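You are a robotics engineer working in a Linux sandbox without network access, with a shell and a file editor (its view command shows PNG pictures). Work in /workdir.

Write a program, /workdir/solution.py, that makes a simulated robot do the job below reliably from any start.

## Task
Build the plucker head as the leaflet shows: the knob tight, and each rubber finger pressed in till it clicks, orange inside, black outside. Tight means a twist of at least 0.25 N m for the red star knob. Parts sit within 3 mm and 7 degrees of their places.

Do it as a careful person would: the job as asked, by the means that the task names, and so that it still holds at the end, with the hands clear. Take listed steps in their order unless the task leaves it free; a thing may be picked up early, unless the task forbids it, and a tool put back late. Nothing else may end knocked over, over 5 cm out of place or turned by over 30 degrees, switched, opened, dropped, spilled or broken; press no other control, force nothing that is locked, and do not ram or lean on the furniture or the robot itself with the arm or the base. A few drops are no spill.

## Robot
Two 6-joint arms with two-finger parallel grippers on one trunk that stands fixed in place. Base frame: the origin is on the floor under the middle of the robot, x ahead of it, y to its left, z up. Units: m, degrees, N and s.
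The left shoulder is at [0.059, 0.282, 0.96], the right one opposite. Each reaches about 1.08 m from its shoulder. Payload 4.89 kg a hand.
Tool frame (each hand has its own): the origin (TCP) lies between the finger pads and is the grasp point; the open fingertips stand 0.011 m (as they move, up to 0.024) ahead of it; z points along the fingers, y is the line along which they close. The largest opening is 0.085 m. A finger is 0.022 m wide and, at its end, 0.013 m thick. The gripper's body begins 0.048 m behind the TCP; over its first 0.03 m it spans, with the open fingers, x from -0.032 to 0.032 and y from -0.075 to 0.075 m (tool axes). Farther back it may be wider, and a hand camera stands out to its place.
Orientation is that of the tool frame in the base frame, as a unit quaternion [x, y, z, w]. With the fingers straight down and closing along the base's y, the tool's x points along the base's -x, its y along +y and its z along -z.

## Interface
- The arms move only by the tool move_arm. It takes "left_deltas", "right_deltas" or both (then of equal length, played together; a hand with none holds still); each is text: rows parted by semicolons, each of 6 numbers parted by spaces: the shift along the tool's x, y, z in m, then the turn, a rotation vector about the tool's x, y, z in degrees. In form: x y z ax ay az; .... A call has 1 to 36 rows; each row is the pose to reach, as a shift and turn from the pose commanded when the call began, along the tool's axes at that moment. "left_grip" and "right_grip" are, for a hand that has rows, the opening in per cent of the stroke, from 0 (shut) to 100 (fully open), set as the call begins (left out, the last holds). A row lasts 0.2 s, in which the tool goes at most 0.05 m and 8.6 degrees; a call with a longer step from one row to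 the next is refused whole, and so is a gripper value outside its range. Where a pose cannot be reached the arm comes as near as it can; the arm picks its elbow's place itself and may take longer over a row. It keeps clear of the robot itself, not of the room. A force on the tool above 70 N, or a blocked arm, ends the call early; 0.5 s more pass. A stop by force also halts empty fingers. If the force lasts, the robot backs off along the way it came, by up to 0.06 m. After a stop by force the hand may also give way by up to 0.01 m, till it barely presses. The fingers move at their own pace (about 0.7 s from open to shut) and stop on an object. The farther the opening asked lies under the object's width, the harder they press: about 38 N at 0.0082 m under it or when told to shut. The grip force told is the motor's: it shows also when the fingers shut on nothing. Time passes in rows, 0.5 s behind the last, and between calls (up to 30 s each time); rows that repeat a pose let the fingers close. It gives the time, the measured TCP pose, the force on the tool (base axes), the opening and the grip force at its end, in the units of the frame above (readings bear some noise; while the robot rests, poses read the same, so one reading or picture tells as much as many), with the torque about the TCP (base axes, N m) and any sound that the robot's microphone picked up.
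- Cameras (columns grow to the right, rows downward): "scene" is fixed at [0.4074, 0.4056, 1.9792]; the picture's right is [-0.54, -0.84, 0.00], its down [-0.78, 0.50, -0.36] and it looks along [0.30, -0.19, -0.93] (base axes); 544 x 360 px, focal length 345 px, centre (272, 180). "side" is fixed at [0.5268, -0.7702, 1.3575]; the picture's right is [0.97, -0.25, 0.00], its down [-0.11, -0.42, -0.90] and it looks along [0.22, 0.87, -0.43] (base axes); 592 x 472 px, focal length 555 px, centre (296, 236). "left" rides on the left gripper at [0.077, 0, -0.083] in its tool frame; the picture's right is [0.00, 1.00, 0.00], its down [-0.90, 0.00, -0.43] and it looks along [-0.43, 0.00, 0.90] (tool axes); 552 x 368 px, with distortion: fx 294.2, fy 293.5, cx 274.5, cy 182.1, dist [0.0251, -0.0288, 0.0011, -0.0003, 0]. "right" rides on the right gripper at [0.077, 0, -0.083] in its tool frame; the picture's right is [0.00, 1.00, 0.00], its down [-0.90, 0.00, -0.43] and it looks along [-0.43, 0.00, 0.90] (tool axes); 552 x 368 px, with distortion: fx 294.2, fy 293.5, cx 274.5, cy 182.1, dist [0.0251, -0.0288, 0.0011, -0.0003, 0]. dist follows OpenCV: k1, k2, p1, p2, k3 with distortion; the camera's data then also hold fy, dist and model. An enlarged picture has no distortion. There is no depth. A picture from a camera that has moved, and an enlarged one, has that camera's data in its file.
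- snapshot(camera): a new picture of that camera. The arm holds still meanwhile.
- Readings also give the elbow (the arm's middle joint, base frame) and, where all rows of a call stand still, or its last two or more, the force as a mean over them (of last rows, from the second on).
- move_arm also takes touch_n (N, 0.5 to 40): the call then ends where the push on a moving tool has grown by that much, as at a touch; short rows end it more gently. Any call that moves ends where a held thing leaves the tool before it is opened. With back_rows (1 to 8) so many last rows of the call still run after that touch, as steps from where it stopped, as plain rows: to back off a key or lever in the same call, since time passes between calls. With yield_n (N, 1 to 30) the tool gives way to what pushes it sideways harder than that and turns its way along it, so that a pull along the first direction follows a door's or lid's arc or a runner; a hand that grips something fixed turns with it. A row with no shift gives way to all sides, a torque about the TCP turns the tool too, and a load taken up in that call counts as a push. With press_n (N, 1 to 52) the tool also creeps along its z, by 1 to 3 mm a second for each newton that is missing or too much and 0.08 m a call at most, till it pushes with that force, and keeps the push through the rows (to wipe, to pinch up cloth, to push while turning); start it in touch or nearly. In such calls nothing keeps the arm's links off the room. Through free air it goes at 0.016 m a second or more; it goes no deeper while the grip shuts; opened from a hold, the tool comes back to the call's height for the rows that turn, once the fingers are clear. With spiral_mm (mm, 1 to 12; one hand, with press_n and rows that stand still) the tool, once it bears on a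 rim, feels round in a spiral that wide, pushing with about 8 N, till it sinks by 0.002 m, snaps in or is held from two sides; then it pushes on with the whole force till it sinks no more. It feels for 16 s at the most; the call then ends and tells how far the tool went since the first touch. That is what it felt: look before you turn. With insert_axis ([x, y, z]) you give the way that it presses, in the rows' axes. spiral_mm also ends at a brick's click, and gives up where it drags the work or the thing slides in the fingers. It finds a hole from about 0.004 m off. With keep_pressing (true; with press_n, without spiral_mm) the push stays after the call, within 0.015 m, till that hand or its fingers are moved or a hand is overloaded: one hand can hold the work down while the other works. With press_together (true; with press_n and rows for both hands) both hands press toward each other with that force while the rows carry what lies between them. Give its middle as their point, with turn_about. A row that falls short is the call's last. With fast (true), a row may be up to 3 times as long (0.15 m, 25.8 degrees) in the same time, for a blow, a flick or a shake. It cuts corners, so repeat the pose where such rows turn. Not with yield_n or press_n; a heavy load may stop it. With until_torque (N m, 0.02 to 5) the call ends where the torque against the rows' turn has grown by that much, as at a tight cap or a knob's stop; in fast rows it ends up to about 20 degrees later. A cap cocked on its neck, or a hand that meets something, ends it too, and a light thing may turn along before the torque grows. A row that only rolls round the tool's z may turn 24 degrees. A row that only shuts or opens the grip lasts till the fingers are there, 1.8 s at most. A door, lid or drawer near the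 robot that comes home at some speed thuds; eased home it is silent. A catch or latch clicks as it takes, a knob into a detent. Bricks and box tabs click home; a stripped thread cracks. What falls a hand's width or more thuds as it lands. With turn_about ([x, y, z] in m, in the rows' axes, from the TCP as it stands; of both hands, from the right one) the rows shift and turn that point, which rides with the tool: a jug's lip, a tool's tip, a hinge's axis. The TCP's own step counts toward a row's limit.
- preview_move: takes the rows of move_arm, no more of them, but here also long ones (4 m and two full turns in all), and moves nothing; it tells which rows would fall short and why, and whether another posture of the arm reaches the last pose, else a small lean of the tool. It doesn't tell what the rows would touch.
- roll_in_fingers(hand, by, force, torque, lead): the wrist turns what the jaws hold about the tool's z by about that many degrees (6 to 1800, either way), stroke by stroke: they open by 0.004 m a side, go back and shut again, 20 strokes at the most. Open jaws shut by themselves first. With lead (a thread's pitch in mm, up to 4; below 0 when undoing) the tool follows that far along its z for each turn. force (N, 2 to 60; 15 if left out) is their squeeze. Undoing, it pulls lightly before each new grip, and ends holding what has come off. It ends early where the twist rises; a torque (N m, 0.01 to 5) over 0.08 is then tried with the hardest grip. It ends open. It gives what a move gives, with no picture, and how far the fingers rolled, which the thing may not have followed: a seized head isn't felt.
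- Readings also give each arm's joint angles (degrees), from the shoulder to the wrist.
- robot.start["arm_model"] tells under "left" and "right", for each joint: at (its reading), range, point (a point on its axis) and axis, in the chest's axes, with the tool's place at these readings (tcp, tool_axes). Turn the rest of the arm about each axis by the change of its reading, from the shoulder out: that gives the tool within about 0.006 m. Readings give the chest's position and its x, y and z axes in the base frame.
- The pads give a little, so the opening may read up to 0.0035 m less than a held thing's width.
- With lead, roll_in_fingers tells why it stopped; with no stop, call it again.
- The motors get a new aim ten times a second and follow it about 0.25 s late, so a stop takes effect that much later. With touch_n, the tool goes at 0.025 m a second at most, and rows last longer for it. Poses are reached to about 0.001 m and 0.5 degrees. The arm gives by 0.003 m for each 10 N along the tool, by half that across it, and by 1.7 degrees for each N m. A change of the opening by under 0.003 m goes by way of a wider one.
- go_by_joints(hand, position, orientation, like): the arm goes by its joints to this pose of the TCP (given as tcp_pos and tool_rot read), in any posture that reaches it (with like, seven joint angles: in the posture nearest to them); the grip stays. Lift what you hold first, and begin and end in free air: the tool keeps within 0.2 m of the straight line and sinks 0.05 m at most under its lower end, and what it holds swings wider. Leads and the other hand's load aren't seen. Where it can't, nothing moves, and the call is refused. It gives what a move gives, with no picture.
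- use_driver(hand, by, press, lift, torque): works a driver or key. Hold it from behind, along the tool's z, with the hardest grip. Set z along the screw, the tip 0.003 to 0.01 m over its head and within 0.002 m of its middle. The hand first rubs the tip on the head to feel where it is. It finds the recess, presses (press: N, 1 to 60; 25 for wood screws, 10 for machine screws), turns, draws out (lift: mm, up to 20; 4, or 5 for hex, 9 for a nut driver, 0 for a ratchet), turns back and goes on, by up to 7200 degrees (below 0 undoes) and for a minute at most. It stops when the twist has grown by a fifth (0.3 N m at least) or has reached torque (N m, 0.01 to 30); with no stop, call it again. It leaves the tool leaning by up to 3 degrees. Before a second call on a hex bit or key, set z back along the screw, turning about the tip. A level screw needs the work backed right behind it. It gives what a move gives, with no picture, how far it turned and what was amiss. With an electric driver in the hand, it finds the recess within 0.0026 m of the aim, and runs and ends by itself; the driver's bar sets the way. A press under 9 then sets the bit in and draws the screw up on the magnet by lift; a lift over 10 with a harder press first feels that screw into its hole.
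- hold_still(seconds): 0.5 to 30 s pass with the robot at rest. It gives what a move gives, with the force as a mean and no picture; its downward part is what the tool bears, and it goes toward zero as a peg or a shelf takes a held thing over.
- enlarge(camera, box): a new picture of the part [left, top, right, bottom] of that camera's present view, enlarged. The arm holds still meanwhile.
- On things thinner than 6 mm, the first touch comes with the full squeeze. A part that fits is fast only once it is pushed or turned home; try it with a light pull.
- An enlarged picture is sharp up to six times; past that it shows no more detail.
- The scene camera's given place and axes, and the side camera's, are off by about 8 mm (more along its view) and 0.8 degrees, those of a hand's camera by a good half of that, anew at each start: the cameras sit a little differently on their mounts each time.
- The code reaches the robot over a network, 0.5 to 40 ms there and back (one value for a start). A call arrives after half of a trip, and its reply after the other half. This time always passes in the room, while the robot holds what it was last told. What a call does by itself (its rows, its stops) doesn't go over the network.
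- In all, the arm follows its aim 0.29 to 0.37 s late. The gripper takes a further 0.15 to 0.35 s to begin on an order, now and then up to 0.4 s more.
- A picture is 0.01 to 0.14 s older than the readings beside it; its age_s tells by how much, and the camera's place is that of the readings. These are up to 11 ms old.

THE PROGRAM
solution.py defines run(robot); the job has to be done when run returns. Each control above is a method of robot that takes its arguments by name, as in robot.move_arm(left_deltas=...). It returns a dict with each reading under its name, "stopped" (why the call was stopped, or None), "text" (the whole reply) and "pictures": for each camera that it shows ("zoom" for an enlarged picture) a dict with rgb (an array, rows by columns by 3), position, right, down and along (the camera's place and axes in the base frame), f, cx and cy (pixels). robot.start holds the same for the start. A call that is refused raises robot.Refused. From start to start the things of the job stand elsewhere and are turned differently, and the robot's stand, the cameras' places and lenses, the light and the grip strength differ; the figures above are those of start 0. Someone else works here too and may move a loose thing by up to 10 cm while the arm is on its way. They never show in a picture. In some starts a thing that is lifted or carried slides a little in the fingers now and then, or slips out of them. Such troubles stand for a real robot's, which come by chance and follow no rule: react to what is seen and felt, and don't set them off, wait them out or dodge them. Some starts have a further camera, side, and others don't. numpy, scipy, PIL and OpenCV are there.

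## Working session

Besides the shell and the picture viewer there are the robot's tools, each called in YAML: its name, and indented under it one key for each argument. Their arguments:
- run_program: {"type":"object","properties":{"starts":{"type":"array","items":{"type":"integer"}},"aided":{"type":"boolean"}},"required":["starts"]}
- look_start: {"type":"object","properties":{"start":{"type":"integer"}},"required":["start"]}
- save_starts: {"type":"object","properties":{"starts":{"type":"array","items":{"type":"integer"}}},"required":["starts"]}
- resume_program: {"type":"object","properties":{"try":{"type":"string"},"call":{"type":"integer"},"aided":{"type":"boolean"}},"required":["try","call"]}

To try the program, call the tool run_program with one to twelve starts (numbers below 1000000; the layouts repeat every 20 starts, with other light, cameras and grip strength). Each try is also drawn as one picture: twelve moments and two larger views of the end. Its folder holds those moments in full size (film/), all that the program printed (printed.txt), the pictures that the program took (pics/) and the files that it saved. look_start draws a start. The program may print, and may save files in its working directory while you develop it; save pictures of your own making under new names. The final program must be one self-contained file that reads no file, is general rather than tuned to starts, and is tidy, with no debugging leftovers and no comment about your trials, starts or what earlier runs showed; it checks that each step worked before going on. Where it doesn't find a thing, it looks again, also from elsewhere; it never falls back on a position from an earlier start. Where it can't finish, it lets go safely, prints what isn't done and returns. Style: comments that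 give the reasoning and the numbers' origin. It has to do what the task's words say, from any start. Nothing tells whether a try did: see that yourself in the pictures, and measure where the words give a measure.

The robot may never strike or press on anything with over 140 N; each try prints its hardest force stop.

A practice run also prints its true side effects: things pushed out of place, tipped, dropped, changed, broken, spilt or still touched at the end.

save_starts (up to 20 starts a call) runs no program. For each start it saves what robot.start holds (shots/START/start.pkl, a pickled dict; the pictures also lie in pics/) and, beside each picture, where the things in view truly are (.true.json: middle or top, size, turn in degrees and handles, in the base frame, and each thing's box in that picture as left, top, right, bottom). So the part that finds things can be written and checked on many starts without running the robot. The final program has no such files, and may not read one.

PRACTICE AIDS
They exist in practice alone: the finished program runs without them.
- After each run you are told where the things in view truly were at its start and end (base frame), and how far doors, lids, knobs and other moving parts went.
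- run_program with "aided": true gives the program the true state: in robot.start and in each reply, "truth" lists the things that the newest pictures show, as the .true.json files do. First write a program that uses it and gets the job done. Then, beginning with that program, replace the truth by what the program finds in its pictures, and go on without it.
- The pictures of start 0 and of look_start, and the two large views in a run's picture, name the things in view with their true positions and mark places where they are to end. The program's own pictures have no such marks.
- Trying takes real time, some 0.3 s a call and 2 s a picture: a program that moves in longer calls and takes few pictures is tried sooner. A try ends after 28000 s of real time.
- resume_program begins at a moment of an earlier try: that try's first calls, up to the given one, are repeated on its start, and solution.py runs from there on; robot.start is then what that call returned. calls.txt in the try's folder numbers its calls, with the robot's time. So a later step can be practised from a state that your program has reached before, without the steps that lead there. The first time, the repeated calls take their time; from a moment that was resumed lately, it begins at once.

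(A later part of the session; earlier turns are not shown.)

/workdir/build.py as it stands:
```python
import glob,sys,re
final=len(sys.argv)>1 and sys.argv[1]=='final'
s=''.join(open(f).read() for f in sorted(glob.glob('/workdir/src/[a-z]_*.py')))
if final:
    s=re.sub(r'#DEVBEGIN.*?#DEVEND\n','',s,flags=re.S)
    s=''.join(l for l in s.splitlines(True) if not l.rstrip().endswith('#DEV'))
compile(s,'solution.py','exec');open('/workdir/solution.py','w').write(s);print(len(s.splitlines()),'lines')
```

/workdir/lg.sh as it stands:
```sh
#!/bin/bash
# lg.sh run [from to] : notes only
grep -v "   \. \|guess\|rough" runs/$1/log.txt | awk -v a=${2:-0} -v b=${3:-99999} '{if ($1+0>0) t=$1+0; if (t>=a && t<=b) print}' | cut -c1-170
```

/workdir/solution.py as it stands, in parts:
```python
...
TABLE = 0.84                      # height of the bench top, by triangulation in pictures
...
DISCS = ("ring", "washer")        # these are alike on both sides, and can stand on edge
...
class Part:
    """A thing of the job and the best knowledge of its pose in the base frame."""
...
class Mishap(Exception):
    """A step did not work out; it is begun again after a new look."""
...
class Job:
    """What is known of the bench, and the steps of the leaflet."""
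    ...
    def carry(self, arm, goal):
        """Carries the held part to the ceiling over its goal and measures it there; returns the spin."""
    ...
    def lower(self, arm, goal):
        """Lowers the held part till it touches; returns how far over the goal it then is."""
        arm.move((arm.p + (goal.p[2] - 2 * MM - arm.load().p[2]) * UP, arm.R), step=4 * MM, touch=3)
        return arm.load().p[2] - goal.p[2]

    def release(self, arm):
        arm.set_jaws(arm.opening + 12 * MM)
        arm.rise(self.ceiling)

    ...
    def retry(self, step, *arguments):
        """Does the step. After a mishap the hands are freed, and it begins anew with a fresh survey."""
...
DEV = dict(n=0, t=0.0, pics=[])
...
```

run_program:
  starts: [511,311,331,351,337,357]
  aided: true

```text
start 511: the program ran to its end; ended at 411 s after 165 calls; force stops 0; side effects: none; picture: runs/064_start511/film.png
truly, at the start (base frame, m): plucker hub middle [0.838, 0.138, 0.891], turned 82.0 degrees; blue seal ring middle [0.737, 0.51, 0.85], turned -90.0 degrees; white finger plate middle [0.882, 0.425, 0.859], turned -70.0 degrees; brass washer middle [0.897, 0.622, 0.844], turned 30.0 degrees; red star knob middle [0.682, 0.351, 0.853], turned -166.0 degrees; black rubber finger middle [0.689, 0.024, 0.888], turned 178.0 degrees; black rubber finger middle [0.68, -0.169, 0.888], turned -122.0 degrees; black rubber finger middle [0.679, -0.277, 0.888], turned 15.0 degrees; black rubber finger middle [0.96, -0.279, 0.855], turned 102.0 degrees; black rubber finger middle [0.888, -0.337, 0.888], turned -98.0 degrees; black rubber finger middle [0.689, -0.353, 0.888], turned 96.0 degrees; black rubber finger middle [0.874, -0.14, 0.894], turned -90.0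 degrees; black rubber finger middle [0.915, 0.004, 0.854], turned -22.0 degrees; orange rubber finger middle [0.825, -0.395, 0.888], turned 109.0 degrees; orange rubber finger middle [0.835, -0.014, 0.888], turned -80.0 degrees; orange rubber finger middle [0.678, -0.082, 0.888], turned 107.0 degrees
truly, at the end (base frame, m): plucker hub middle [0.838, 0.138, 0.891], turned 82.0 degrees; blue seal ring middle [0.839, 0.137, 0.882], turned -120.0 degrees; white finger plate middle [0.838, 0.137, 0.903], turned -98.0 degrees; brass washer middle [0.839, 0.138, 0.923], turned 1.0 degrees; red star knob middle [0.838, 0.138, 0.938], turned 148.0 degrees; black rubber finger middle [0.689, 0.024, 0.888], turned 178.0 degrees; black rubber finger middle [0.68, -0.169, 0.888], turned -122.0 degrees; black rubber finger middle [0.679, -0.277, 0.888], turned 15.0 degrees; black rubber finger middle [0.96, -0.279, 0.855], turned 102.0 degrees; black rubber finger middle [0.888, -0.337, 0.888], turned -98.0 degrees; black rubber finger middle [0.689, -0.353, 0.888], turned 96.0 degrees; black rubber finger middle [0.874, -0.14, 0.894], turned -90.0 degrees; black rubber finger middle [0.915, 0.004, 0.854], turned -22.0 degrees; orange rubber finger middle [0.825, -0.395, 0.888], turned 109.0 degrees; orange rubber finger middle [0.835, -0.014, 0.888], turned -80.0 degrees; orange rubber finger middle [0.678, -0.082, 0.888], turned 107.0 degrees
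The plucker head is built.

start 311: the program ran to its end; ended at 408 s after 161 calls; force stops 0; side effects: none; picture: runs/064_start311/film.png
truly, at the start (base frame, m): plucker hub middle [0.838, 0.138, 0.891], turned 82.0 degrees; blue seal ring middle [0.737, 0.51, 0.85], turned -90.0 degrees; white finger plate middle [0.882, 0.425, 0.859], turned -70.0 degrees; brass washer middle [0.897, 0.622, 0.844], turned 30.0 degrees; red star knob middle [0.682, 0.351, 0.853], turned -166.0 degrees; black rubber finger middle [0.689, 0.024, 0.888], turned 178.0 degrees; black rubber finger middle [0.68, -0.169, 0.888], turned -122.0 degrees; black rubber finger middle [0.679, -0.277, 0.888], turned 15.0 degrees; black rubber finger middle [0.96, -0.279, 0.855], turned 102.0 degrees; black rubber finger middle [0.888, -0.337, 0.888], turned -98.0 degrees; black rubber finger middle [0.689, -0.353, 0.888], turned 96.0 degrees; black rubber finger middle [0.874, -0.14, 0.894], turned -90.0 degrees; black rubber finger middle [0.915, 0.004, 0.854], turned -22.0 degrees; orange rubber finger middle [0.825, -0.395, 0.888], turned 109.0 degrees; orange rubber finger middle [0.835, -0.014, 0.888], turned -80.0 degrees; orange rubber finger middle [0.678, -0.082, 0.888], turned 107.0 degrees
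truly, at the end (base frame, m): plucker hub middle [0.838, 0.138, 0.891], turned 82.0 degrees; blue seal ring middle [0.838, 0.137, 0.882], turned -128.0 degrees; white finger plate middle [0.838, 0.137, 0.903], turned -98.0 degrees; brass washer middle [0.838, 0.137, 0.923], turned -8.0 degrees; red star knob middle [0.838, 0.138, 0.938], turned 140.0 degrees; black rubber finger middle [0.689, 0.024, 0.888], turned 178.0 degrees; black rubber finger middle [0.68, -0.169, 0.888], turned -122.0 degrees; black rubber finger middle [0.679, -0.277, 0.888], turned 15.0 degrees; black rubber finger middle [0.96, -0.279, 0.855], turned 102.0 degrees; black rubber finger middle [0.888, -0.337, 0.888], turned -98.0 degrees; black rubber finger middle [0.689, -0.353, 0.888], turned 96.0 degrees; black rubber finger middle [0.874, -0.14, 0.894], turned -90.0 degrees; black rubber finger middle [0.915, 0.004, 0.854], turned -22.0 degrees; orange rubber finger middle [0.825, -0.395, 0.888], turned 109.0 degrees; orange rubber finger middle [0.835, -0.014, 0.888], turned -80.0 degrees; orange rubber finger middle [0.678, -0.082, 0.888], turned 107.0 degrees
The plucker head is built.

start 331: the program ran to its end; ended at 372 s after 148 calls; force stops 0; side effects: none; picture: runs/064_start331/film.png
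truly, at the start (base frame, m): plucker hub middle [0.838, 0.138, 0.891], turned 82.0 degrees; blue seal ring middle [0.737, 0.51, 0.85], turned -90.0 degrees; white finger plate middle [0.882, 0.425, 0.859], turned -70.0 degrees; brass washer middle [0.897, 0.622, 0.844], turned 30.0 degrees; red star knob middle [0.682, 0.351, 0.853], turned -166.0 degrees; black rubber finger middle [0.689, 0.024, 0.888], turned 178.0 degrees; black rubber finger middle [0.68, -0.169, 0.888], turned -122.0 degrees; black rubber finger middle [0.679, -0.277, 0.888], turned 15.0 degrees; black rubber finger middle [0.96, -0.279, 0.855], turned 102.0 degrees; black rubber finger middle [0.888, -0.337, 0.888], turned -98.0 degrees; black rubber finger middle [0.689, -0.353, 0.888], turned 96.0 degrees; black rubber finger middle [0.874, -0.14, 0.894], turned -90.0 degrees; black rubber finger middle [0.915, 0.004, 0.854], turned -22.0 degrees; orange rubber finger middle [0.825, -0.395, 0.888], turned 109.0 degrees; orange rubber finger middle [0.835, -0.014, 0.888], turned -80.0 degrees; orange rubber finger middle [0.678, -0.082, 0.888], turned 107.0 degrees
truly, at the end (base frame, m): plucker hub middle [0.838, 0.138, 0.891], turned 82.0 degrees; blue seal ring middle [0.837, 0.138, 0.882], turned -113.0 degrees; white finger plate middle [0.838, 0.138, 0.903], turned -98.0 degrees; brass washer middle [0.838, 0.138, 0.923], turned -23.0 degrees; red star knob middle [0.838, 0.138, 0.938], turned 150.0 degrees; black rubber finger middle [0.689, 0.024, 0.888], turned 178.0 degrees; black rubber finger middle [0.68, -0.169, 0.888], turned -122.0 degrees; black rubber finger middle [0.679, -0.277, 0.888], turned 15.0 degrees; black rubber finger middle [0.96, -0.279, 0.855],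 turned 102.0 degrees; black rubber finger middle [0.888, -0.337, 0.888], turned -98.0 degrees; black rubber finger middle [0.689, -0.353, 0.888], turned 96.0 degrees; black rubber finger middle [0.874, -0.14, 0.894], turned -90.0 degrees; black rubber finger middle [0.915, 0.004, 0.854], turned -22.0 degrees; orange rubber finger middle [0.825, -0.395, 0.888], turned 109.0 degrees; orange rubber finger middle [0.835, -0.014, 0.888], turned -80.0 degrees; orange rubber finger middle [0.678, -0.082, 0.888], turned 107.0 degrees
The plucker head is built.

start 351: the program ran to its end; ended at 397 s after 158 calls; force stops 0; side effects: none; picture: runs/064_start351/film.png
truly, at the start (base frame, m): plucker hub middle [0.838, 0.138, 0.891], turned 82.0 degrees; blue seal ring middle [0.737, 0.51, 0.85], turned -90.0 degrees; white finger plate middle [0.882, 0.425, 0.859], turned -70.0 degrees; brass washer middle [0.897, 0.622, 0.844], turned 30.0 degrees; red star knob middle [0.682, 0.351, 0.853], turned -166.0 degrees; black rubber finger middle [0.689, 0.024, 0.888], turned 178.0 degrees; black rubber finger middle [0.68, -0.169, 0.888], turned -122.0 degrees; black rubber finger middle [0.679, -0.277, 0.888], turned 15.0 degrees; black rubber finger middle [0.96, -0.279, 0.855], turned 102.0 degrees; black rubber finger middle [0.888, -0.337, 0.888], turned -98.0 degrees; black rubber finger middle [0.689, -0.353, 0.888], turned 96.0 degrees; black rubber finger middle [0.874, -0.14, 0.894], turned -90.0 degrees; black rubber finger middle [0.915, 0.004, 0.854], turned -22.0 degrees; orange rubber finger middle [0.825, -0.395, 0.888], turned 109.0 degrees; orange rubber finger middle [0.835, -0.014, 0.888], turned -80.0 degrees; orange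 rubber finger middle [0.678, -0.082, 0.888], turned 107.0 degrees
truly, at the end (base frame, m): plucker hub middle [0.838, 0.138, 0.891], turned 82.0 degrees; blue seal ring middle [0.837, 0.137, 0.882], turned -127.0 degrees; white finger plate middle [0.838, 0.138, 0.903], turned -98.0 degrees; brass washer middle [0.839, 0.137, 0.923], turned -22.0 degrees; red star knob middle [0.838, 0.138, 0.938], turned 94.0 degrees; black rubber finger middle [0.689, 0.024, 0.888], turned 178.0 degrees; black rubber finger middle [0.68, -0.169, 0.888], turned -122.0 degrees; black rubber finger middle [0.679, -0.277, 0.888], turned 15.0 degrees; black rubber finger middle [0.96, -0.279, 0.855], turned 102.0 degrees; black rubber finger middle [0.888, -0.337, 0.888], turned -98.0 degrees; black rubber finger middle [0.689, -0.353, 0.888], turned 96.0 degrees; black rubber finger middle [0.874, -0.14, 0.894], turned -90.0 degrees; black rubber finger middle [0.915, 0.004, 0.854], turned -22.0 degrees; orange rubber finger middle [0.825, -0.395, 0.888], turned 109.0 degrees; orange rubber finger middle [0.835, -0.014, 0.888], turned -80.0 degrees; orange rubber finger middle [0.678, -0.082, 0.888], turned 107.0 degrees
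The plucker head is built.

start 337: the program ran to its end; ended at 413 s after 154 calls; force stops 0; side effects: none; picture: runs/064_start337/film.png
truly, at the start (base frame, m): plucker hub middle [0.905, 0.212, 0.891], turned 110.0 degrees; blue seal ring middle [0.791, 0.559, 0.85], turned -91.0 degrees; white finger plate middle [0.933, 0.47, 0.859], turned -71.0 degrees; brass washer middle [0.863, 0.682, 0.844], turned -155.0 degrees; red star knob middle [0.768, 0.411, 0.855], turned -104.0 degrees; black rubber finger middle [0.8, -0.03, 0.894], turned -90.0 degrees; black rubber finger middle [0.739, -0.018, 0.888], turned -160.0 degrees; black rubber finger middle [0.785, 0.041, 0.888], turned -7.0 degrees; black rubber finger middle [0.875, 0.04, 0.888], turned -179.0 degrees; black rubber finger middle [0.912, -0.294, 0.889], turned -170.0 degrees; black rubber finger middle [0.742, -0.085, 0.888], turned -52.0 degrees; black rubber finger middle [0.922, 0.061, 0.888], turned -98.0 degrees; black rubber finger middle [0.808, -0.288, 0.888], turned -145.0 degrees; orange rubber finger middle [0.725, -0.147, 0.888], turned 173.0 degrees; orange rubber finger middle [0.739, -0.285, 0.888], turned 58.0 degrees; orange rubber finger middle [0.725, -0.199, 0.888], turned -146.0 degrees
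truly, at the end (base frame, m): plucker hub middle [0.905, 0.212, 0.891], turned 110.0 degrees; blue seal ring middle [0.904, 0.213, 0.882], turned -121.0 degrees; white finger plate middle [0.905, 0.213, 0.903], turned -70.0 degrees; brass washer middle [0.905, 0.212, 0.923], turned 159.0 degrees; red star knob middle [0.905, 0.212, 0.938], turned -149.0 degrees; black rubber finger middle [0.8, -0.03, 0.894], turned -90.0 degrees; black rubber finger middle [0.739, -0.018, 0.888], turned -160.0 degrees; black rubber finger middle [0.785, 0.041, 0.888], turned -7.0 degrees; black rubber finger middle [0.875, 0.04, 0.888], turned -179.0 degrees; black rubber finger middle [0.912, -0.294, 0.889], turned -170.0 degrees; black rubber finger middle [0.742, -0.085, 0.888], turned -52.0 degrees; black rubber finger middle [0.922, 0.061, 0.888], turned -98.0 degrees; black rubber finger middle [0.808, -0.288, 0.888], turned -145.0 degrees; orange rubber finger middle [0.725, -0.147, 0.888], turned 173.0 degrees; orange rubber finger middle [0.739, -0.285, 0.888], turned 58.0 degrees; orange rubber finger middle [0.725, -0.199, 0.888], turned -146.0 degrees
The plucker head is built.

start 357: the program ran to its end; ended at 379 s after 150 calls; force stops 0; side effects: none; picture: runs/064_start357/film.png
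truly, at the start (base frame, m): plucker hub middle [0.905, 0.212, 0.891], turned 110.0 degrees; blue seal ring middle [0.791, 0.559, 0.85], turned -91.0 degrees; white finger plate middle [0.933, 0.47, 0.859], turned -71.0 degrees; brass washer middle [0.863, 0.682, 0.844], turned -155.0 degrees; red star knob middle [0.768, 0.411, 0.855], turned -104.0 degrees; black rubber finger middle [0.8, -0.03, 0.894], turned -90.0 degrees; black rubber finger middle [0.739, -0.018, 0.888], turned -160.0 degrees; black rubber finger middle [0.785, 0.041, 0.888], turned -7.0 degrees; black rubber finger middle [0.875, 0.04, 0.888], turned -179.0 degrees; black rubber finger middle [0.912, -0.294, 0.889], turned -170.0 degrees; black rubber finger middle [0.742, -0.085, 0.888], turned -52.0 degrees; black rubber finger middle [0.922, 0.061, 0.888], turned -98.0 degrees; black rubber finger middle [0.808, -0.288, 0.888], turned -145.0 degrees; orange rubber finger middle [0.725, -0.147, 0.888], turned 173.0 degrees; orange rubber finger middle [0.739, -0.285, 0.888], turned 58.0 degrees; orange rubber finger middle [0.725, -0.199, 0.888], turned -146.0 degrees
truly, at the end (base frame, m): plucker hub middle [0.905, 0.212, 0.891], turned 110.0 degrees; blue seal ring middle [0.905, 0.213, 0.882], turned -129.0 degrees; white finger plate middle [0.905, 0.213, 0.903], turned -70.0 degrees; brass washer middle [0.906, 0.213, 0.923], turned 168.0 degrees; red star knob middle [0.905, 0.212, 0.938], turned -152.0 degrees; black rubber finger middle [0.8, -0.03, 0.894], turned -90.0 degrees; black rubber finger middle [0.739, -0.018, 0.888], turned -160.0 degrees; black rubber finger middle [0.785, 0.041, 0.888], turned -7.0 degrees; black rubber finger middle [0.875, 0.04, 0.888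], turned -179.0 degrees; black rubber finger middle [0.912, -0.294, 0.889], turned -170.0 degrees; black rubber finger middle [0.742, -0.085, 0.888], turned -52.0 degrees; black rubber finger middle [0.922, 0.061, 0.888], turned -98.0 degrees; black rubber finger middle [0.808, -0.288, 0.888], turned -145.0 degrees; orange rubber finger middle [0.725, -0.147, 0.888], turned 173.0 degrees; orange rubber finger middle [0.739, -0.285, 0.888], turned 58.0 degrees; orange rubber finger middle [0.725, -0.199, 0.888], turned -146.0 degrees
The plucker head is built.
```

```bash
cd /workdir && for r in 511 311 331 351 337 357; do echo == $r; ./lg.sh 064_start$r | grep "MOUNT\|fed\|last look\|in hand\|taken" | cut -c1-125 | awk '/MOUNT/{print $1,$2,$3,$4,$5; next} /fed|last look/{print} /as is/{printf "      as is %s; ", $7}'; done
```

```text
== 511
53.5 MOUNT ring 0 1
  71.0 last look left ring [737.1 510.4 843.3] tilt 1.0 yaw -0.0 0.87 [-0.5  -0.14  0.14] cost 11.10
      as is 0.79;       as is 0.72;   97.5 fed ring [839.  137.4 875.3] tilt 0.3 yaw -30.1 [ 0.42 -0.82  0.07]
103.8 MOUNT plate 0 0
 107.6 last look left plate [882.  425.5 843.4] tilt 0.0 yaw 19.9 0.96 [-0.25  0.11 -0.16] cost 0.00
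      as is 0.93;       as is 0.93;  142.3 fed plate [839.3 137.1 888. ] tilt 1.4 yaw -8.4 [ 0.76 -1.14 -0.31]
148.7 MOUNT washer 0 0
 153.4 last look left washer [897.1 623.  839.5] tilt 0.1 yaw 0.0 0.86 [-0.33  0.06  0.1 ] cost 1.20
      as is 0.83;       as is 0.78;  177.0 fed washer [838.6 138.8 917.6] tilt 0.3 yaw -29.8 [ 0.02  0.54 -0.71]
183.2 MOUNT knob 0 0
 187.1 last look left knob [684.6 351.5 842.3] tilt 13.9 yaw 14.0 0.90 [-0.38  0.33  0.02] cost 0.00
      as is 0.76;       as is 0.79;  209.6 fed knob [838.1 138.1 933.8] tilt 0.1 yaw 7.8 [-0.45 -0.14 -0.96]
== 311
52.4 MOUNT ring 0 2
  70.9 last look left ring [737.5 509.9 843.7] tilt 1.2 yaw -0.0 0.79 [ 0.2   0.43 -0.28] cost 58.90
      as is 0.77;       as is 0.74;   96.0 fed ring [839.  137.  875.7] tilt 0.6 yaw -37.8 [ 0.42 -0.07  0.58]
103.5 MOUNT plate 0 2
 107.4 last look left plate [882.4 424.9 843.3] tilt 0.1 yaw 19.9 0.96 [ 0.06  0.47 -0.42] cost 51.50
      as is 0.88;       as is 0.88;  133.5 fed plate [838.1 137.3 887.9] tilt 0.5 yaw -7.9 [-0.47  0.2  -0.21]
141.0 MOUNT washer 0 2
 146.1 last look left washer [897.2 622.3 839.6] tilt 0.7 yaw 0.1 0.77 [-0.13  0.34 -0.29] cost 51.90
      as is 0.68;       as is 0.70;  169.0 fed washer [837.9 137.2 918. ] tilt 0.3 yaw -37.5 [-0.68  0.11 -0.05]
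175.3 MOUNT knob 0 2
 179.4 last look left knob [685.  350.3 842.3] tilt 13.4 yaw 13.9 0.92 [ 0.32  0.19 -0.21] cost 51.50
      as is 0.66;       as is 0.57;  203.7 fed knob [839.8 137.8 933.2] tilt 0.1 yaw -0.7 [ 1.33  0.64 -1.36]
== 331
49.3 MOUNT ring 0 3
  66.2 last look left ring [737.8 509.8 843.3] tilt 0.8 yaw -0.0 0.91 [ 0.38  0.22 -0.25] cost 266.70
      as is 0.40;       as is 0.81;   87.1 fed ring [838.7 137.6 875.1] tilt 0.0 yaw -26.5 [-0.29  0.28  0.17]
92.8 MOUNT plate 0 3
  96.5 last look left plate [882.9 425.  843.3] tilt 0.1 yaw 20.1 0.94 [ 0.5   0.21 -0.27] cost 260.60
      as is 0.81;       as is 0.86;  114.0 fed plate [839.  138.1 887.9] tilt 0.2 yaw -7.8 [0.02 0.75 0.01]
120.1 MOUNT washer 0 3
 124.8 last look left washer [897.6 622.5 839.6] tilt 1.0 yaw -0.0 0.77 [ 0.44  0.54 -0.15] cost 261.60
      as is 0.72;       as is 0.75;  144.3 fed washer [838.6 137.4 918.6] tilt 0.4 yaw -51.7 [-0.37  0.04  0.68]
149.8 MOUNT knob 0 3
 153.5 last look left knob [685.3 350.1 842.1] tilt 13.4 yaw 74.0 0.94 [ 0.53 -0.09 -0.32] cost 260.60
      as is 0.62;       as is 0.54;  175.6 fed knob [840.4 137.3 933.1] tilt 0.5 yaw 69.2 [ 1.42 -0.06 -1.36]
== 351
49.7 MOUNT ring 0 4
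  73.9 last look left ring [737.6 511.1 842.9] tilt 0.7 yaw 0.0 0.94 [ 0.55  0.75 -0.55] cost 830.20
      as is 0.84;       as is 0.67;   98.8 fed ring [838.7 138.5 874.8] tilt 0.1 yaw -38.6 [0.19 0.54 0.24]
105.1 MOUNT plate 0 4
 109.2 last look left plate [882.6 426.1 842.7] tilt 0.0 yaw 19.8 0.92 [ 0.74  0.66 -0.55] cost 823.60
      as is 0.80;       as is 0.88;  129.7 fed plate [839.  139.  887.4] tilt 0.2 yaw -8.3 [ 0.53  0.96 -0.15]
136.8 MOUNT washer 0 4
 141.5 last look left washer [897.1 623.5 839. ] tilt 1.0 yaw 0.0 0.78 [ 0.26  0.68 -0.43] cost 824.40
      as is 0.82;       as is 0.78;  165.6 fed washer [838.6 138.3 917.5] tilt 0.7 yaw -58.9 [ 0.05  0.27 -0.06]
171.6 MOUNT knob 0 4
 176.6 last look left knob [685.4 351.8 841.5] tilt 14.1 yaw 13.7 0.94 [ 0.65  0.83 -0.15] cost 825.40
      as is 0.75;       as is 0.46;  196.8 fed knob [839.4 138.4 933.3] tilt 0.5 yaw -43.8 [ 0.9   0.3  -0.81]
== 337
51.8 MOUNT ring 0 3
  67.4 last look left ring [790.2 558.2 844. ] tilt 0.9 yaw -0.0 0.86 [-0.02  0.41 -0.65] cost 264.30
      as is 0.84;       as is 0.74;   91.0 fed ring [905.4 211.8 874.8] tilt 0.4 yaw -28.0 [ 0.39  0.04 -1.02]
98.0 MOUNT plate 0 3
 101.7 last look left plate [933.5 469.7 843.8] tilt 0.0 yaw 18.4 0.93 [ 0.2   0.39 -0.28] cost 260.60
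      as is 0.88;       as is 0.90;  120.5 fed plate [904.9 212.9 887.9] tilt 0.4 yaw 19.6 [-0.13  1.17 -0.9 ]
126.3 MOUNT washer 0 3
 130.8 last look left washer [862.3 682.1 839.9] tilt 1.1 yaw 0.0 0.80 [-0.15  0.35 -0.1 ] cost 260.90
      as is 0.72;       as is 0.85;  152.2 fed washer [904.7 211.8 918.6] tilt 0.5 yaw -44.6 [-0.29  0.01 -0.22]
157.9 MOUNT knob 0 3
 161.7 last look left knob [766.3 410.9 844.6] tilt 4.3 yaw 75.5 0.91 [-0.06  0.33 -0.43] cost 260.70
      as is 0.61;       as is 0.61;  184.6 fed knob [904.6 212.3 934.8] tilt 0.3 yaw 67.2 [-0.3   0.52 -0.53]
== 357
49.4 MOUNT ring 0 4
  71.0 last look left ring [790.7 558.2 844.3] tilt 0.3 yaw -0.0 0.94 [-0.26  0.11  0.41] cost 825.80
      as is 0.80;       as is 0.67;   90.9 fed ring [905.3 211.7 876.6] tilt 0.5 yaw -33.4 [ 0.18 -0.31  0.3 ]
97.4 MOUNT plate 0 4
 101.0 last look left plate [933.4 468.8 844.7] tilt 0.0 yaw 18.8 0.92 [-0.11 -0.75  0.13] cost 823.60
      as is 0.69;       as is 0.88;  122.0 fed plate [905.6 212.  889. ] tilt 0.7 yaw 20.3 [ 0.49 -0.03 -0.25]
128.0 MOUNT washer 0 4
 132.3 last look left washer [862.4 681.7 840.3] tilt 1.0 yaw -0.1 0.80 [ 0.03 -0.24 -0.78] cost 823.60
      as is 0.53;       as is 0.77;  154.9 fed washer [904.9 211.9 919.2] tilt 0.4 yaw -36.3 [-0.13 -0.12 -0.06]
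160.8 MOUNT knob 0 4
 164.4 last look left knob [766.8 410.1 845.1] tilt 4.3 yaw 15.8 0.87 [ 0.37 -0.69 -0.33] cost 823.70
      as is 0.47;       as is 0.55;  182.4 fed knob [904.9 211.  934.8] tilt 0.1 yaw 8.5 [-0.18 -1.03 -0.97]
```

View /workdir/pics/ends_063.png

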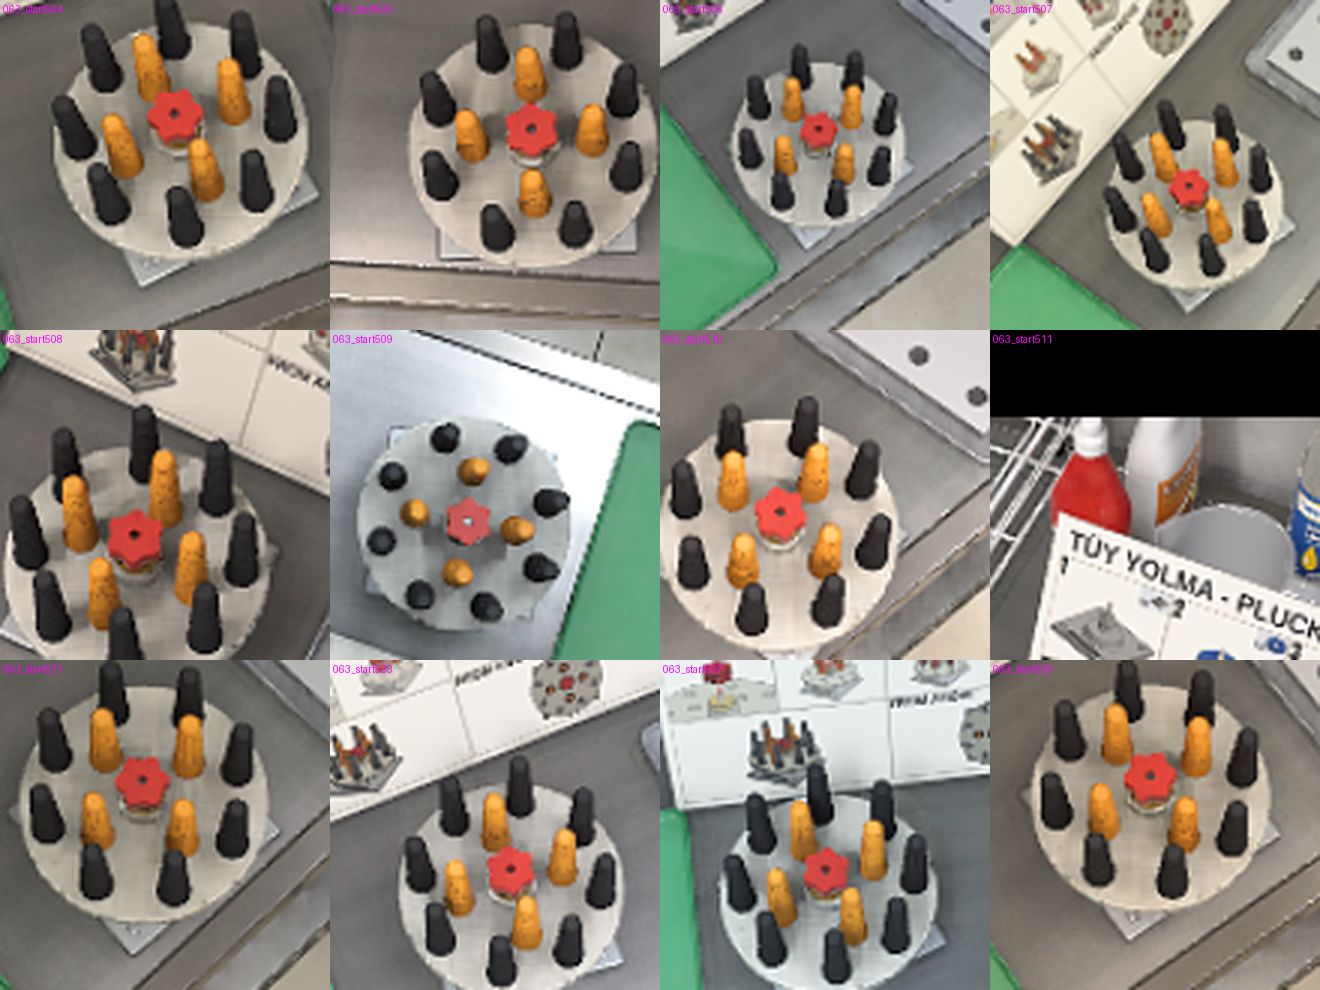

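```bash
cd /workdir && cat > exp/far.py <<'EOF'


# ---- practice only: stop after the washer; first put the washer (and the ring) far back ----
import os
START = int(os.getcwd().split("start")[-1]) if "start" in os.getcwd() else 0
def build(self):
    for kind in ("ring", "plate", "washer"):
        self.retry(self.mount, kind)
Job.build = build
_top = Job.top_costs
def top_costs(self, arm, part, balls):
    p, R, cost = _top(self, arm, part, balls)
    if part.kind in DISCS and not DEV.get(part.kind):
        cost[:4] += 5000
    return p, R, cost
Job.top_costs = top_costs
_feed = Job.feed
def feed(self, arm, goal):
    if goal.kind in DISCS and not DEV.get(goal.kind):
        DEV[goal.kind] = True
        mid = self.tray_rim[:, :3].mean(0)
        off = {"washer": (0.118 - 0.02 * (START % 20 == 17), 0.242 - 0.03 * (START // 20 % 2)), "ring": (0.1, 0.19) if START % 20 != 11 else (0.125, 0.18)}[goal.kind]
        spot = Part(goal.kind, [mid[0] + off[0], mid[1] + off[1], TABLE])
        self.carry(arm, spot)
        self.lower(arm, spot)
        self.release(arm)
        raise Mishap("INJECT far %s" % spot)
    _feed(self, arm, goal)
Job.feed = feed
EOF
python3 build.py && cat exp/far.py >> solution.py
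```

```text
1835 lines
```

run_program:
  starts: [331,351,337,356]
  aided: true

```text
start 331: the program ran to its end; ended at 329 s after 212 calls; force stops 0; side effects: none; picture: runs/065_start331/film.png
truly, at the start (base frame, m): plucker hub middle [0.838, 0.138, 0.891], turned 82.0 degrees; blue seal ring middle [0.737, 0.51, 0.85], turned -90.0 degrees; white finger plate middle [0.882, 0.425, 0.859], turned -70.0 degrees; brass washer middle [0.897, 0.622, 0.844], turned 30.0 degrees; red star knob middle [0.682, 0.351, 0.853], turned -166.0 degrees; black rubber finger middle [0.689, 0.024, 0.888], turned 178.0 degrees; black rubber finger middle [0.68, -0.169, 0.888], turned -122.0 degrees; black rubber finger middle [0.679, -0.277, 0.888], turned 15.0 degrees; black rubber finger middle [0.96, -0.279, 0.855], turned 102.0 degrees; black rubber finger middle [0.888, -0.337, 0.888], turned -98.0 degrees; black rubber finger middle [0.689, -0.353, 0.888], turned 96.0 degrees; black rubber finger middle [0.874, -0.14, 0.894], turned -90.0 degrees; black rubber finger middle [0.915, 0.004, 0.854], turned -22.0 degrees; orange rubber finger middle [0.825, -0.395, 0.888], turned 109.0 degrees; orange rubber finger middle [0.835, -0.014, 0.888], turned -80.0 degrees; orange rubber finger middle [0.678, -0.082, 0.888], turned 107.0 degrees
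truly, at the end (base frame, m): plucker hub middle [0.838, 0.138, 0.891], turned 82.0 degrees; blue seal ring middle [0.838, 0.138, 0.882], turned -143.0 degrees; white finger plate middle [0.838, 0.137, 0.904], turned -98.0 degrees; brass washer middle [0.837, 0.138, 0.923], turned -23.0 degrees; red star knob middle [0.682, 0.351, 0.853], turned -166.0 degrees; black rubber finger middle [0.689, 0.024, 0.888], turned 178.0 degrees; black rubber finger middle [0.68, -0.169, 0.888], turned -122.0 degrees; black rubber finger middle [0.679, -0.277, 0.888], turned 15.0 degrees; black rubber finger middle [0.96, -0.279, 0.855], turned 102.0 degrees; black rubber finger middle [0.888, -0.337, 0.888], turned -98.0 degrees; black rubber finger middle [0.689, -0.353, 0.888], turned 96.0 degrees; black rubber finger middle [0.874, -0.14, 0.894], turned -90.0 degrees; black rubber finger middle [0.915, 0.004, 0.854], turned -22.0 degrees; orange rubber finger middle [0.825, -0.395, 0.888], turned 109.0 degrees; orange rubber finger middle [0.835, -0.014, 0.888], turned -80.0 degrees; orange rubber finger middle [0.678, -0.082, 0.888], turned 107.0 degrees
INJECT far ring [968.8 603.8 840. ] tilt 0.0 yaw 0.0
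INJECT far washer [961.7 665.8 840. ] tilt 0.0 yaw 0.0
The plucker head is built.

start 351: the program ran to its end; ended at 351 s after 215 calls; force stops 0; side effects: none; picture: runs/065_start351/film.png
truly, at the start (base frame, m): plucker hub middle [0.838, 0.138, 0.891], turned 82.0 degrees; blue seal ring middle [0.737, 0.51, 0.85], turned -90.0 degrees; white finger plate middle [0.882, 0.425, 0.859], turned -70.0 degrees; brass washer middle [0.897, 0.622, 0.844], turned 30.0 degrees; red star knob middle [0.682, 0.351, 0.853], turned -166.0 degrees; black rubber finger middle [0.689, 0.024, 0.888], turned 178.0 degrees; black rubber finger middle [0.68, -0.169, 0.888], turned -122.0 degrees; black rubber finger middle [0.679, -0.277, 0.888], turned 15.0 degrees; black rubber finger middle [0.96, -0.279, 0.855], turned 102.0 degrees; black rubber finger middle [0.888, -0.337, 0.888], turned -98.0 degrees; black rubber finger middle [0.689, -0.353, 0.888], turned 96.0 degrees; black rubber finger middle [0.874, -0.14, 0.894], turned -90.0 degrees; black rubber finger middle [0.915, 0.004, 0.854], turned -22.0 degrees; orange rubber finger middle [0.825, -0.395, 0.888], turned 109.0 degrees; orange rubber finger middle [0.835, -0.014, 0.888], turned -80.0 degrees; orange rubber finger middle [0.678, -0.082, 0.888], turned 107.0 degrees
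truly, at the end (base frame, m): plucker hub middle [0.838, 0.138, 0.891], turned 82.0 degrees; blue seal ring middle [0.838, 0.137, 0.882], turned -143.0 degrees; white finger plate middle [0.838, 0.137, 0.904], turned -98.0 degrees; brass washer middle [0.838, 0.137, 0.923], turned 3.0 degrees; red star knob middle [0.682, 0.351, 0.853], turned -166.0 degrees; black rubber finger middle [0.689, 0.024, 0.888], turned 178.0 degrees; black rubber finger middle [0.68, -0.169, 0.888], turned -122.0 degrees; black rubber finger middle [0.679, -0.277, 0.888], turned 15.0 degrees; black rubber finger middle [0.96, -0.279, 0.855], turned 102.0 degrees; black rubber finger middle [0.888, -0.337, 0.888], turned -98.0 degrees; black rubber finger middle [0.689, -0.353, 0.888], turned 96.0 degrees; black rubber finger middle [0.874, -0.14, 0.894], turned -90.0 degrees; black rubber finger middle [0.915, 0.004, 0.854], turned -22.0 degrees; orange rubber finger middle [0.825, -0.395, 0.888], turned 109.0 degrees; orange rubber finger middle [0.835, -0.014, 0.888], turned -80.0 degrees; orange rubber finger middle [0.678, -0.082, 0.888], turned 107.0 degrees
INJECT far ring [968.7 603.8 840. ] tilt 0.0 yaw 0.0
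INJECT far washer [960.5 635.8 840. ] tilt 0.0 yaw 0.0
The plucker head is built.

start 337: the program ran to its end; ended at 309 s after 207 calls; force stops 0; side effects: none; picture: runs/065_start337/film.png
truly, at the start (base frame, m): plucker hub middle [0.905, 0.212, 0.891], turned 110.0 degrees; blue seal ring middle [0.791, 0.559, 0.85], turned -91.0 degrees; white finger plate middle [0.933, 0.47, 0.859], turned -71.0 degrees; brass washer middle [0.863, 0.682, 0.844], turned -155.0 degrees; red star knob middle [0.768, 0.411, 0.855], turned -104.0 degrees; black rubber finger middle [0.8, -0.03, 0.894], turned -90.0 degrees; black rubber finger middle [0.739, -0.018, 0.888], turned -160.0 degrees; black rubber finger middle [0.785, 0.041, 0.888], turned -7.0 degrees; black rubber finger middle [0.875, 0.04, 0.888], turned -179.0 degrees; black rubber finger middle [0.912, -0.294, 0.889], turned -170.0 degrees; black rubber finger middle [0.742, -0.085, 0.888], turned -52.0 degrees; black rubber finger middle [0.922, 0.061, 0.888], turned -98.0 degrees; black rubber finger middle [0.808, -0.288, 0.888], turned -145.0 degrees; orange rubber finger middle [0.725, -0.147, 0.888], turned 173.0 degrees; orange rubber finger middle [0.739, -0.285, 0.888], turned 58.0 degrees; orange rubber finger middle [0.725, -0.199, 0.888], turned -146.0 degrees
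truly, at the end (base frame, m): plucker hub middle [0.905, 0.212, 0.891], turned 110.0 degrees; blue seal ring middle [0.905, 0.212, 0.882], turned -130.0 degrees; white finger plate middle [0.905, 0.212, 0.904], turned -70.0 degrees; brass washer middle [0.904, 0.212, 0.923], turned 175.0 degrees; red star knob middle [0.768, 0.411, 0.855], turned -104.0 degrees; black rubber finger middle [0.8, -0.03, 0.894], turned -90.0 degrees; black rubber finger middle [0.739, -0.018, 0.888], turned -160.0 degrees; black rubber finger middle [0.785, 0.041, 0.888], turned -7.0 degrees; black rubber finger middle [0.875, 0.04, 0.888], turned -179.0 degrees; black rubber finger middle [0.912, -0.294, 0.889], turned -170.0 degrees; black rubber finger middle [0.742, -0.085, 0.888], turned -52.0 degrees; black rubber finger middle [0.922, 0.061, 0.888], turned -98.0 degrees; black rubber finger middle [0.808, -0.288, 0.888], turned -145.0 degrees; orange rubber finger middle [0.725, -0.147, 0.888], turned 173.0 degrees; orange rubber finger middle [0.739, -0.285, 0.888], turned 58.0 degrees; orange rubber finger middle [0.725, -0.199, 0.888], turned -146.0 degrees
INJECT far ring [990.3 660.4 840. ] tilt 0.0 yaw 0.0
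INJECT far washer [992.  712.7 840. ] tilt 0.0 yaw 0.0
The plucker head is built.

start 356: the program ran to its end; ended at 360 s after 224 calls; force stops 0; side effects: none; picture: runs/065_start356/film.png
truly, at the start (base frame, m): plucker hub middle [0.84, 0.114, 0.891], turned -104.0 degrees; blue seal ring middle [0.787, 0.46, 0.85], turned -90.0 degrees; white finger plate middle [0.932, 0.375, 0.859], turned -70.0 degrees; brass washer middle [0.802, 0.578, 0.844], turned 2.0 degrees; red star knob middle [0.733, 0.276, 0.853], turned -121.0 degrees; black rubber finger middle [0.748, -0.365, 0.888], turned -32.0 degrees; black rubber finger middle [0.876, -0.387, 0.888], turned -172.0 degrees; black rubber finger middle [0.741, -0.033, 0.888], turned -82.0 degrees; black rubber finger middle [0.725, -0.141, 0.888], turned -36.0 degrees; black rubber finger middle [0.736, -0.289, 0.888], turned 42.0 degrees; black rubber finger middle [0.832, -0.033, 0.888], turned 107.0 degrees; black rubber finger middle [0.931, -0.026, 0.888], turned -89.0 degrees; black rubber finger middle [0.924, -0.25, 0.894], turned -90.0 degrees; orange rubber finger middle [0.743, -0.228, 0.888], turned 20.0 degrees; orange rubber finger middle [0.944, -0.406, 0.888], turned 15.0 degrees; orange rubber finger middle [0.801, -0.383, 0.888], turned 155.0 degrees
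truly, at the end (base frame, m): plucker hub middle [0.84, 0.114, 0.891], turned -104.0 degrees; blue seal ring middle [0.84, 0.115, 0.882], turned -143.0 degrees; white finger plate middle [0.839, 0.114, 0.904], turned -104.0 degrees; brass washer middle [0.84, 0.114, 0.923], turned -32.0 degrees; red star knob middle [0.733, 0.276, 0.853], turned -121.0 degrees; black rubber finger middle [0.748, -0.365, 0.888], turned -32.0 degrees; black rubber finger middle [0.876, -0.387, 0.888], turned -172.0 degrees; black rubber finger middle [0.741, -0.033, 0.888], turned -82.0 degrees; black rubber finger middle [0.725, -0.141, 0.888], turned -36.0 degrees; black rubber finger middle [0.736, -0.289, 0.888], turned 42.0 degrees; black rubber finger middle [0.832, -0.033, 0.888], turned 107.0 degrees; black rubber finger middle [0.931, -0.026, 0.888], turned -89.0 degrees; black rubber finger middle [0.924, -0.25, 0.894], turned -90.0 degrees; orange rubber finger middle [0.743, -0.228, 0.888], turned 20.0 degrees; orange rubber finger middle [0.944, -0.406, 0.888], turned 15.0 degrees; orange rubber finger middle [0.801, -0.383, 0.888], turned 155.0 degrees
INJECT far ring [993.7 563.8 840. ] tilt 0.0 yaw 0.0
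INJECT far washer [1011.7  585.8  840. ] tilt 0.0 yaw 0.0
The plucker head is built.
```

```bash
cd /workdir && for f in runs/0{3,4,5,6}*_start*/printed.txt; do if ! grep -q INJECT $f; then last=$(grep -c "head is built" $f); grep -v "head is built\|Giving up" $f | sed 's/\(left\|right\) \(hand\|arm\)/X \2/; s/black\|orange/finger/' | cut -c1-60 | sort -u | sed "s/$/ |$last/"; fi; done | sort | uniq -c | sort -k2 | head -70; ls -d runs/0{3,4,5,6}*_start* | wc -l; grep -l "plate part left\|knob part left" runs/*/printed.txt | tr '\n' ' '
```

```text
      1                                         ~~~^^^^^^^^^^^^^^^ |0
      1                   ~~~~~~~~~~~~~~~~~~~~~~~^^^^^^ |0
      1     got = runpy.run_path("solution.py")["run"](Robot()) |0
      1     job = Job(robot) |0
      1     self.camera = robot.start["pictures"][side] |0
      1     self.left, self.right = self.arms = Arm(robot, "left"),  |0
      1   File "<frozen runpy>", line 203, in _run_module_as_main |0
      1   File "<frozen runpy>", line 88, in _run_code |0
      1   File "solution.py", line 1761, in run |0
      1   File "solution.py", line 594, in __init__ |0
      1   File "solution.py", line 935, in __init__ |0
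      3  [ 450.2 -550.  1150.3] F [-0.05 -0.1  -0.15] T [0.03, -0.01 |0
      1  [([0.648, 0.341, 0.855], 1, -150.0)] |0
      1  [([0.648, 0.341, 0.856], 6, -150.0)] |0
      1  [([0.648, 0.341, 0.864], 6, -150.0)] |0
      1  [([0.649, 0.341, 0.849], [0.845, 0.854], 0, -150.0)] |0
      1  [([0.65, 0.341, 0.862], [0.858, 0.867], 0, -150.0)] |0
      1  [([0.65, 0.342, 0.851], [0.846, 0.855], 0, -150.0)] |0
      1  [([0.65, 0.342, 0.851], [0.847, 0.856], 0, -150.0)] |0
      1  [([0.65, 0.342, 0.863], [0.859, 0.868], 0, -150.0)] |0
      1  [([0.651, 0.341, 0.86], [0.855, 0.864], 0, -150.0)] |0
      1  [([0.651, 0.342, 0.851], [0.847, 0.856], 0, -150.0)] |0
      1  [([0.651, 0.342, 0.852], [0.848, 0.857], 0, -150.0)] |0
      1  [([0.651, 0.342, 0.853], [0.849, 0.858], 0, -150.0)] |0
      1  [([0.651, 0.342, 0.854], [0.85, 0.859], 0, -150.0)] |0
      1  [617.4 339.4 882.5] F [ 0.8 -0.1 -0.5] T [-0.02, -0.04, -0. |0
      1  [618.  341.6 881.9] F [ 0.1  0.3 -0.1] T [-0.01, 0.01, 0.04 |0
      1  [619.3 341.1 900.5] F [0.2 0.1 0.7] T [-0.01, 0.0, -0.01] o |0
      1  [620.1 341.1 899.3] F [0.1 0.  0.2] T [-0.01, -0.03, -0.01] |0
      4  [650.3 343.5 894. ] F [-0.09 -0.1  -0.14] T [-0.01, 0.01, 0 |0
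      1 0 [648.4 340.7 875.1] F [-0.13  0.04 -3.7 ] T [0.02, 0.19, 0 |0
      1 0.5 0.02 1.9 0.0001 |0
      4 0.7 the twist at the wrist rose to the torque asked for ['fi |1
      3 0.9  ['fingers rolled: 120.0', 'strokes: 2'] |1
      1 0.9 the twist at the wrist rose to the torque asked for ['fi |1
      1 1 [648.4 340.7 875.2] F [-0.08  0.04 -3.51] T [-0.01, 0.17,  |0
      1 1.0 -0.01 2.4 0.0001 |0
      4 1.2  ['fingers rolled: 120.0', 'strokes: 2'] |1
      1 1.5 0.01 2.9 0.0001 |0
      1 10 [648.5 340.7 875.4] F [ 0.01  0.02 -2.93] T [0.02, -0.02, |0
      1 10.0 0.0 11.3 0.0001 |0
      1 11 [648.5 340.7 875.4] F [ 0.03  0.09 -2.86] T [-0.01, 0.03, |0
      1 12 [648.5 340.7 875.4] F [-0.03  0.06 -2.88] T [0.0, 0.01, 0 |0
      1 12.0 0.02 13.3 0.0001 |0
      1 13 [648.5 340.7 875.4] F [ 0.07  0.07 -2.85] T [0.02, 0.0, 0 |0
      1 14 [648.5 340.7 875.4] F [ 0.04  0.08 -2.83] T [-0.01, -0.02 |0
      1 14.0 -0.02 15.4 0.0001 |0
      1 15 [648.5 340.7 875.4] F [ 0.04  0.09 -2.86] T [0.01, 0.0, 0 |0
      1 16 [648.5 340.7 875.4] F [ 0.06  0.05 -2.88] T [0.02, 0.02,  |0
      1 16.0 -0.01 17.5 0.0001 |0
      1 17 [648.5 340.7 875.4] F [ 0.04  0.1  -2.82] T [0.01, 0.02,  |0
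      1 18 [648.5 340.7 875.4] F [ 0.04  0.04 -2.84] T [-0.01, -0.01 |0
      1 18.0 0.01 19.6 0.0001 |0
      1 19 [648.5 340.7 875.4] F [-0.03  0.01 -2.83] T [-0.04, -0.01 |0
      1 2 [648.4 340.7 875.2] F [-0.04  0.09 -3.36] T [0.0, 0.11, -0 |0
      1 2.0 0.0 3.4 0.0001 |0
      1 2.5 0.05 3.9 0.0001 |0
      1 20 [648.5 340.7 875.4] F [ 0.02  0.06 -2.86] T [0.02, 0.0, 0 |0
      1 20.0 0.01 21.5 0.0001 |0
      1 21 [648.5 340.7 875.4] F [-0.01  0.07 -2.86] T [0.0, -0.02,  |0
      1 22 [648.5 340.7 875.4] F [ 0.01  0.07 -2.91] T [0.05, -0.01, |0
      1 22.0 -0.02 23.5 0.0001 |0
      1 23 [648.5 340.7 875.4] F [ 0.04  0.04 -2.9 ] T [0.0, 0.02, 0 |0
      1 24 [648.5 340.7 875.4] F [ 0.06  0.04 -2.94] T [-0.03, 0.0,  |0
      1 24.0 -0.05 25.4 0.0001 |0
      1 25 [648.4 340.7 875.4] F [ 0.04  0.02 -2.97] T [-0.01, 0.03, |0
      1 26 [648.4 340.7 875.3] F [ 0.03  0.   -3.02] T [0.0, 0.04, 0 |0
      1 26.0 -0.01 27.4 0.0001 |0
      1 27 [648.4 340.7 875.3] F [ 0.03  0.02 -3.02] T [0.01, 0.07,  |0
180
runs/035_start17/printed.txt runs/037_start14/printed.txt runs/037_start16/printed.txt runs/037_start8/printed.txt runs/038_start12/printed.txt runs/038_start18/printed.txt runs/038_start6/printed.txt runs/054_start320/printed.txt runs/063_start505/printed.txt runs/063_start533/printed.txt 
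```

```bash
cd /workdir && for f in $(grep -l "plate part left\|knob part left" runs/*/printed.txt); do d=$(dirname $f); echo "$d: $(tr '\n' ';' < $f | cut -c1-170)"; [ -f $d/log.txt ] && grep -B1 "MISHAP the \(plate\|knob\) part left" $d/log.txt | grep "   \. " | cut -c1-75; done; python3 build.py final && python3 dev/lint.py; awk 'length>120 {print FILENAME": "FNR": "length}' solution.py; cp solution.py final_v11.py
```

```text
runs/035_start17: the plate part left the left hand;the left arm cannot reach the place of the orange part;The plucker head is built.;
 104.1    . l n=4  p=[ 931.   467.6 1014.2] F=[-0.3 -0.2  0.4] T=[-0.02, -0
runs/037_start14: the washer part left the left hand;INJECT rise knob;the knob part left the left hand;INJECT rise orange;the orange part left the right hand;INJECT carry orange;the orange
 245.3    . l n=1 {'left_grip': 0.0} p=[686.8 345.2 980.1] F=[ 0.3 -0.2 -0.
runs/037_start16: INJECT rise ring;the ring part left the left hand;INJECT rise plate;the plate part left the left hand;INJECT rise washer;the washer part left the left hand;The plucker he
 175.4    . l n=1 {'left_grip': 0.0} p=[932.5 372.5 969.7] F=[0.2 0.1 0.1] 
runs/037_start8: INJECT carry plate;the plate part left the left hand;INJECT rise knob;the knob part left the left hand;INJECT carry black;the black part left the right hand;no black fing
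 120.3    . l n=1 {'left_grip': 0.0} p=[ 807.2  109.  1007.6] F=[ 0.1  0.2 
 250.6    . l n=1 {'left_grip': 0.0} p=[660.7 130.6 947.3] F=[ 0.  -0.  -0.
runs/038_start12: the knob part is not where it was seen;INJECT rise knob;the knob part left the left hand;INJECT carry orange;the orange part left the left hand;The plucker head is built.
 212.9    . l n=1 {'left_grip': 0.0} p=[733.8 310.8 971. ] F=[ 0.1 -0.   0.
runs/038_start18: INJECT rise plate;the plate part left the left hand;INJECT rise washer;the washer part left the left hand;INJECT carry washer;the washer part left the left hand;the knob 
 125.5    . l n=1 {'left_grip': 0.0} p=[832.  372.7 932.2] F=[-0.  -0.  -0.
runs/038_start6: INJECT carry plate;the plate part left the left hand;the plate is nowhere to be seen;the plate is nowhere to be seen;the plate is nowhere to be seen;the plate is nowhere 
 106.5    . l n=1 {'left_grip': 0.0} p=[ 744.1  107.7 1002.9] F=[-0.1 -0.2 
runs/054_start320: the plate part left the left hand;the washer part left the left hand;the orange finger slides in the jaws;the orange finger does not click in;the black finger does not cl
 111.3    . l n=4  p=[ 880.7  478.3 1013.2] F=[-0.3  0.4  0.8] T=[0.0, -0.0
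runs/063_start505: the plate part left the left hand;The plucker head is built.;
runs/063_start533: the plate part left the left hand;The plucker head is built.;
1769 lines
unused def run
no doc __init__ 12
no doc __init__ 10
no doc __init__ 9
```

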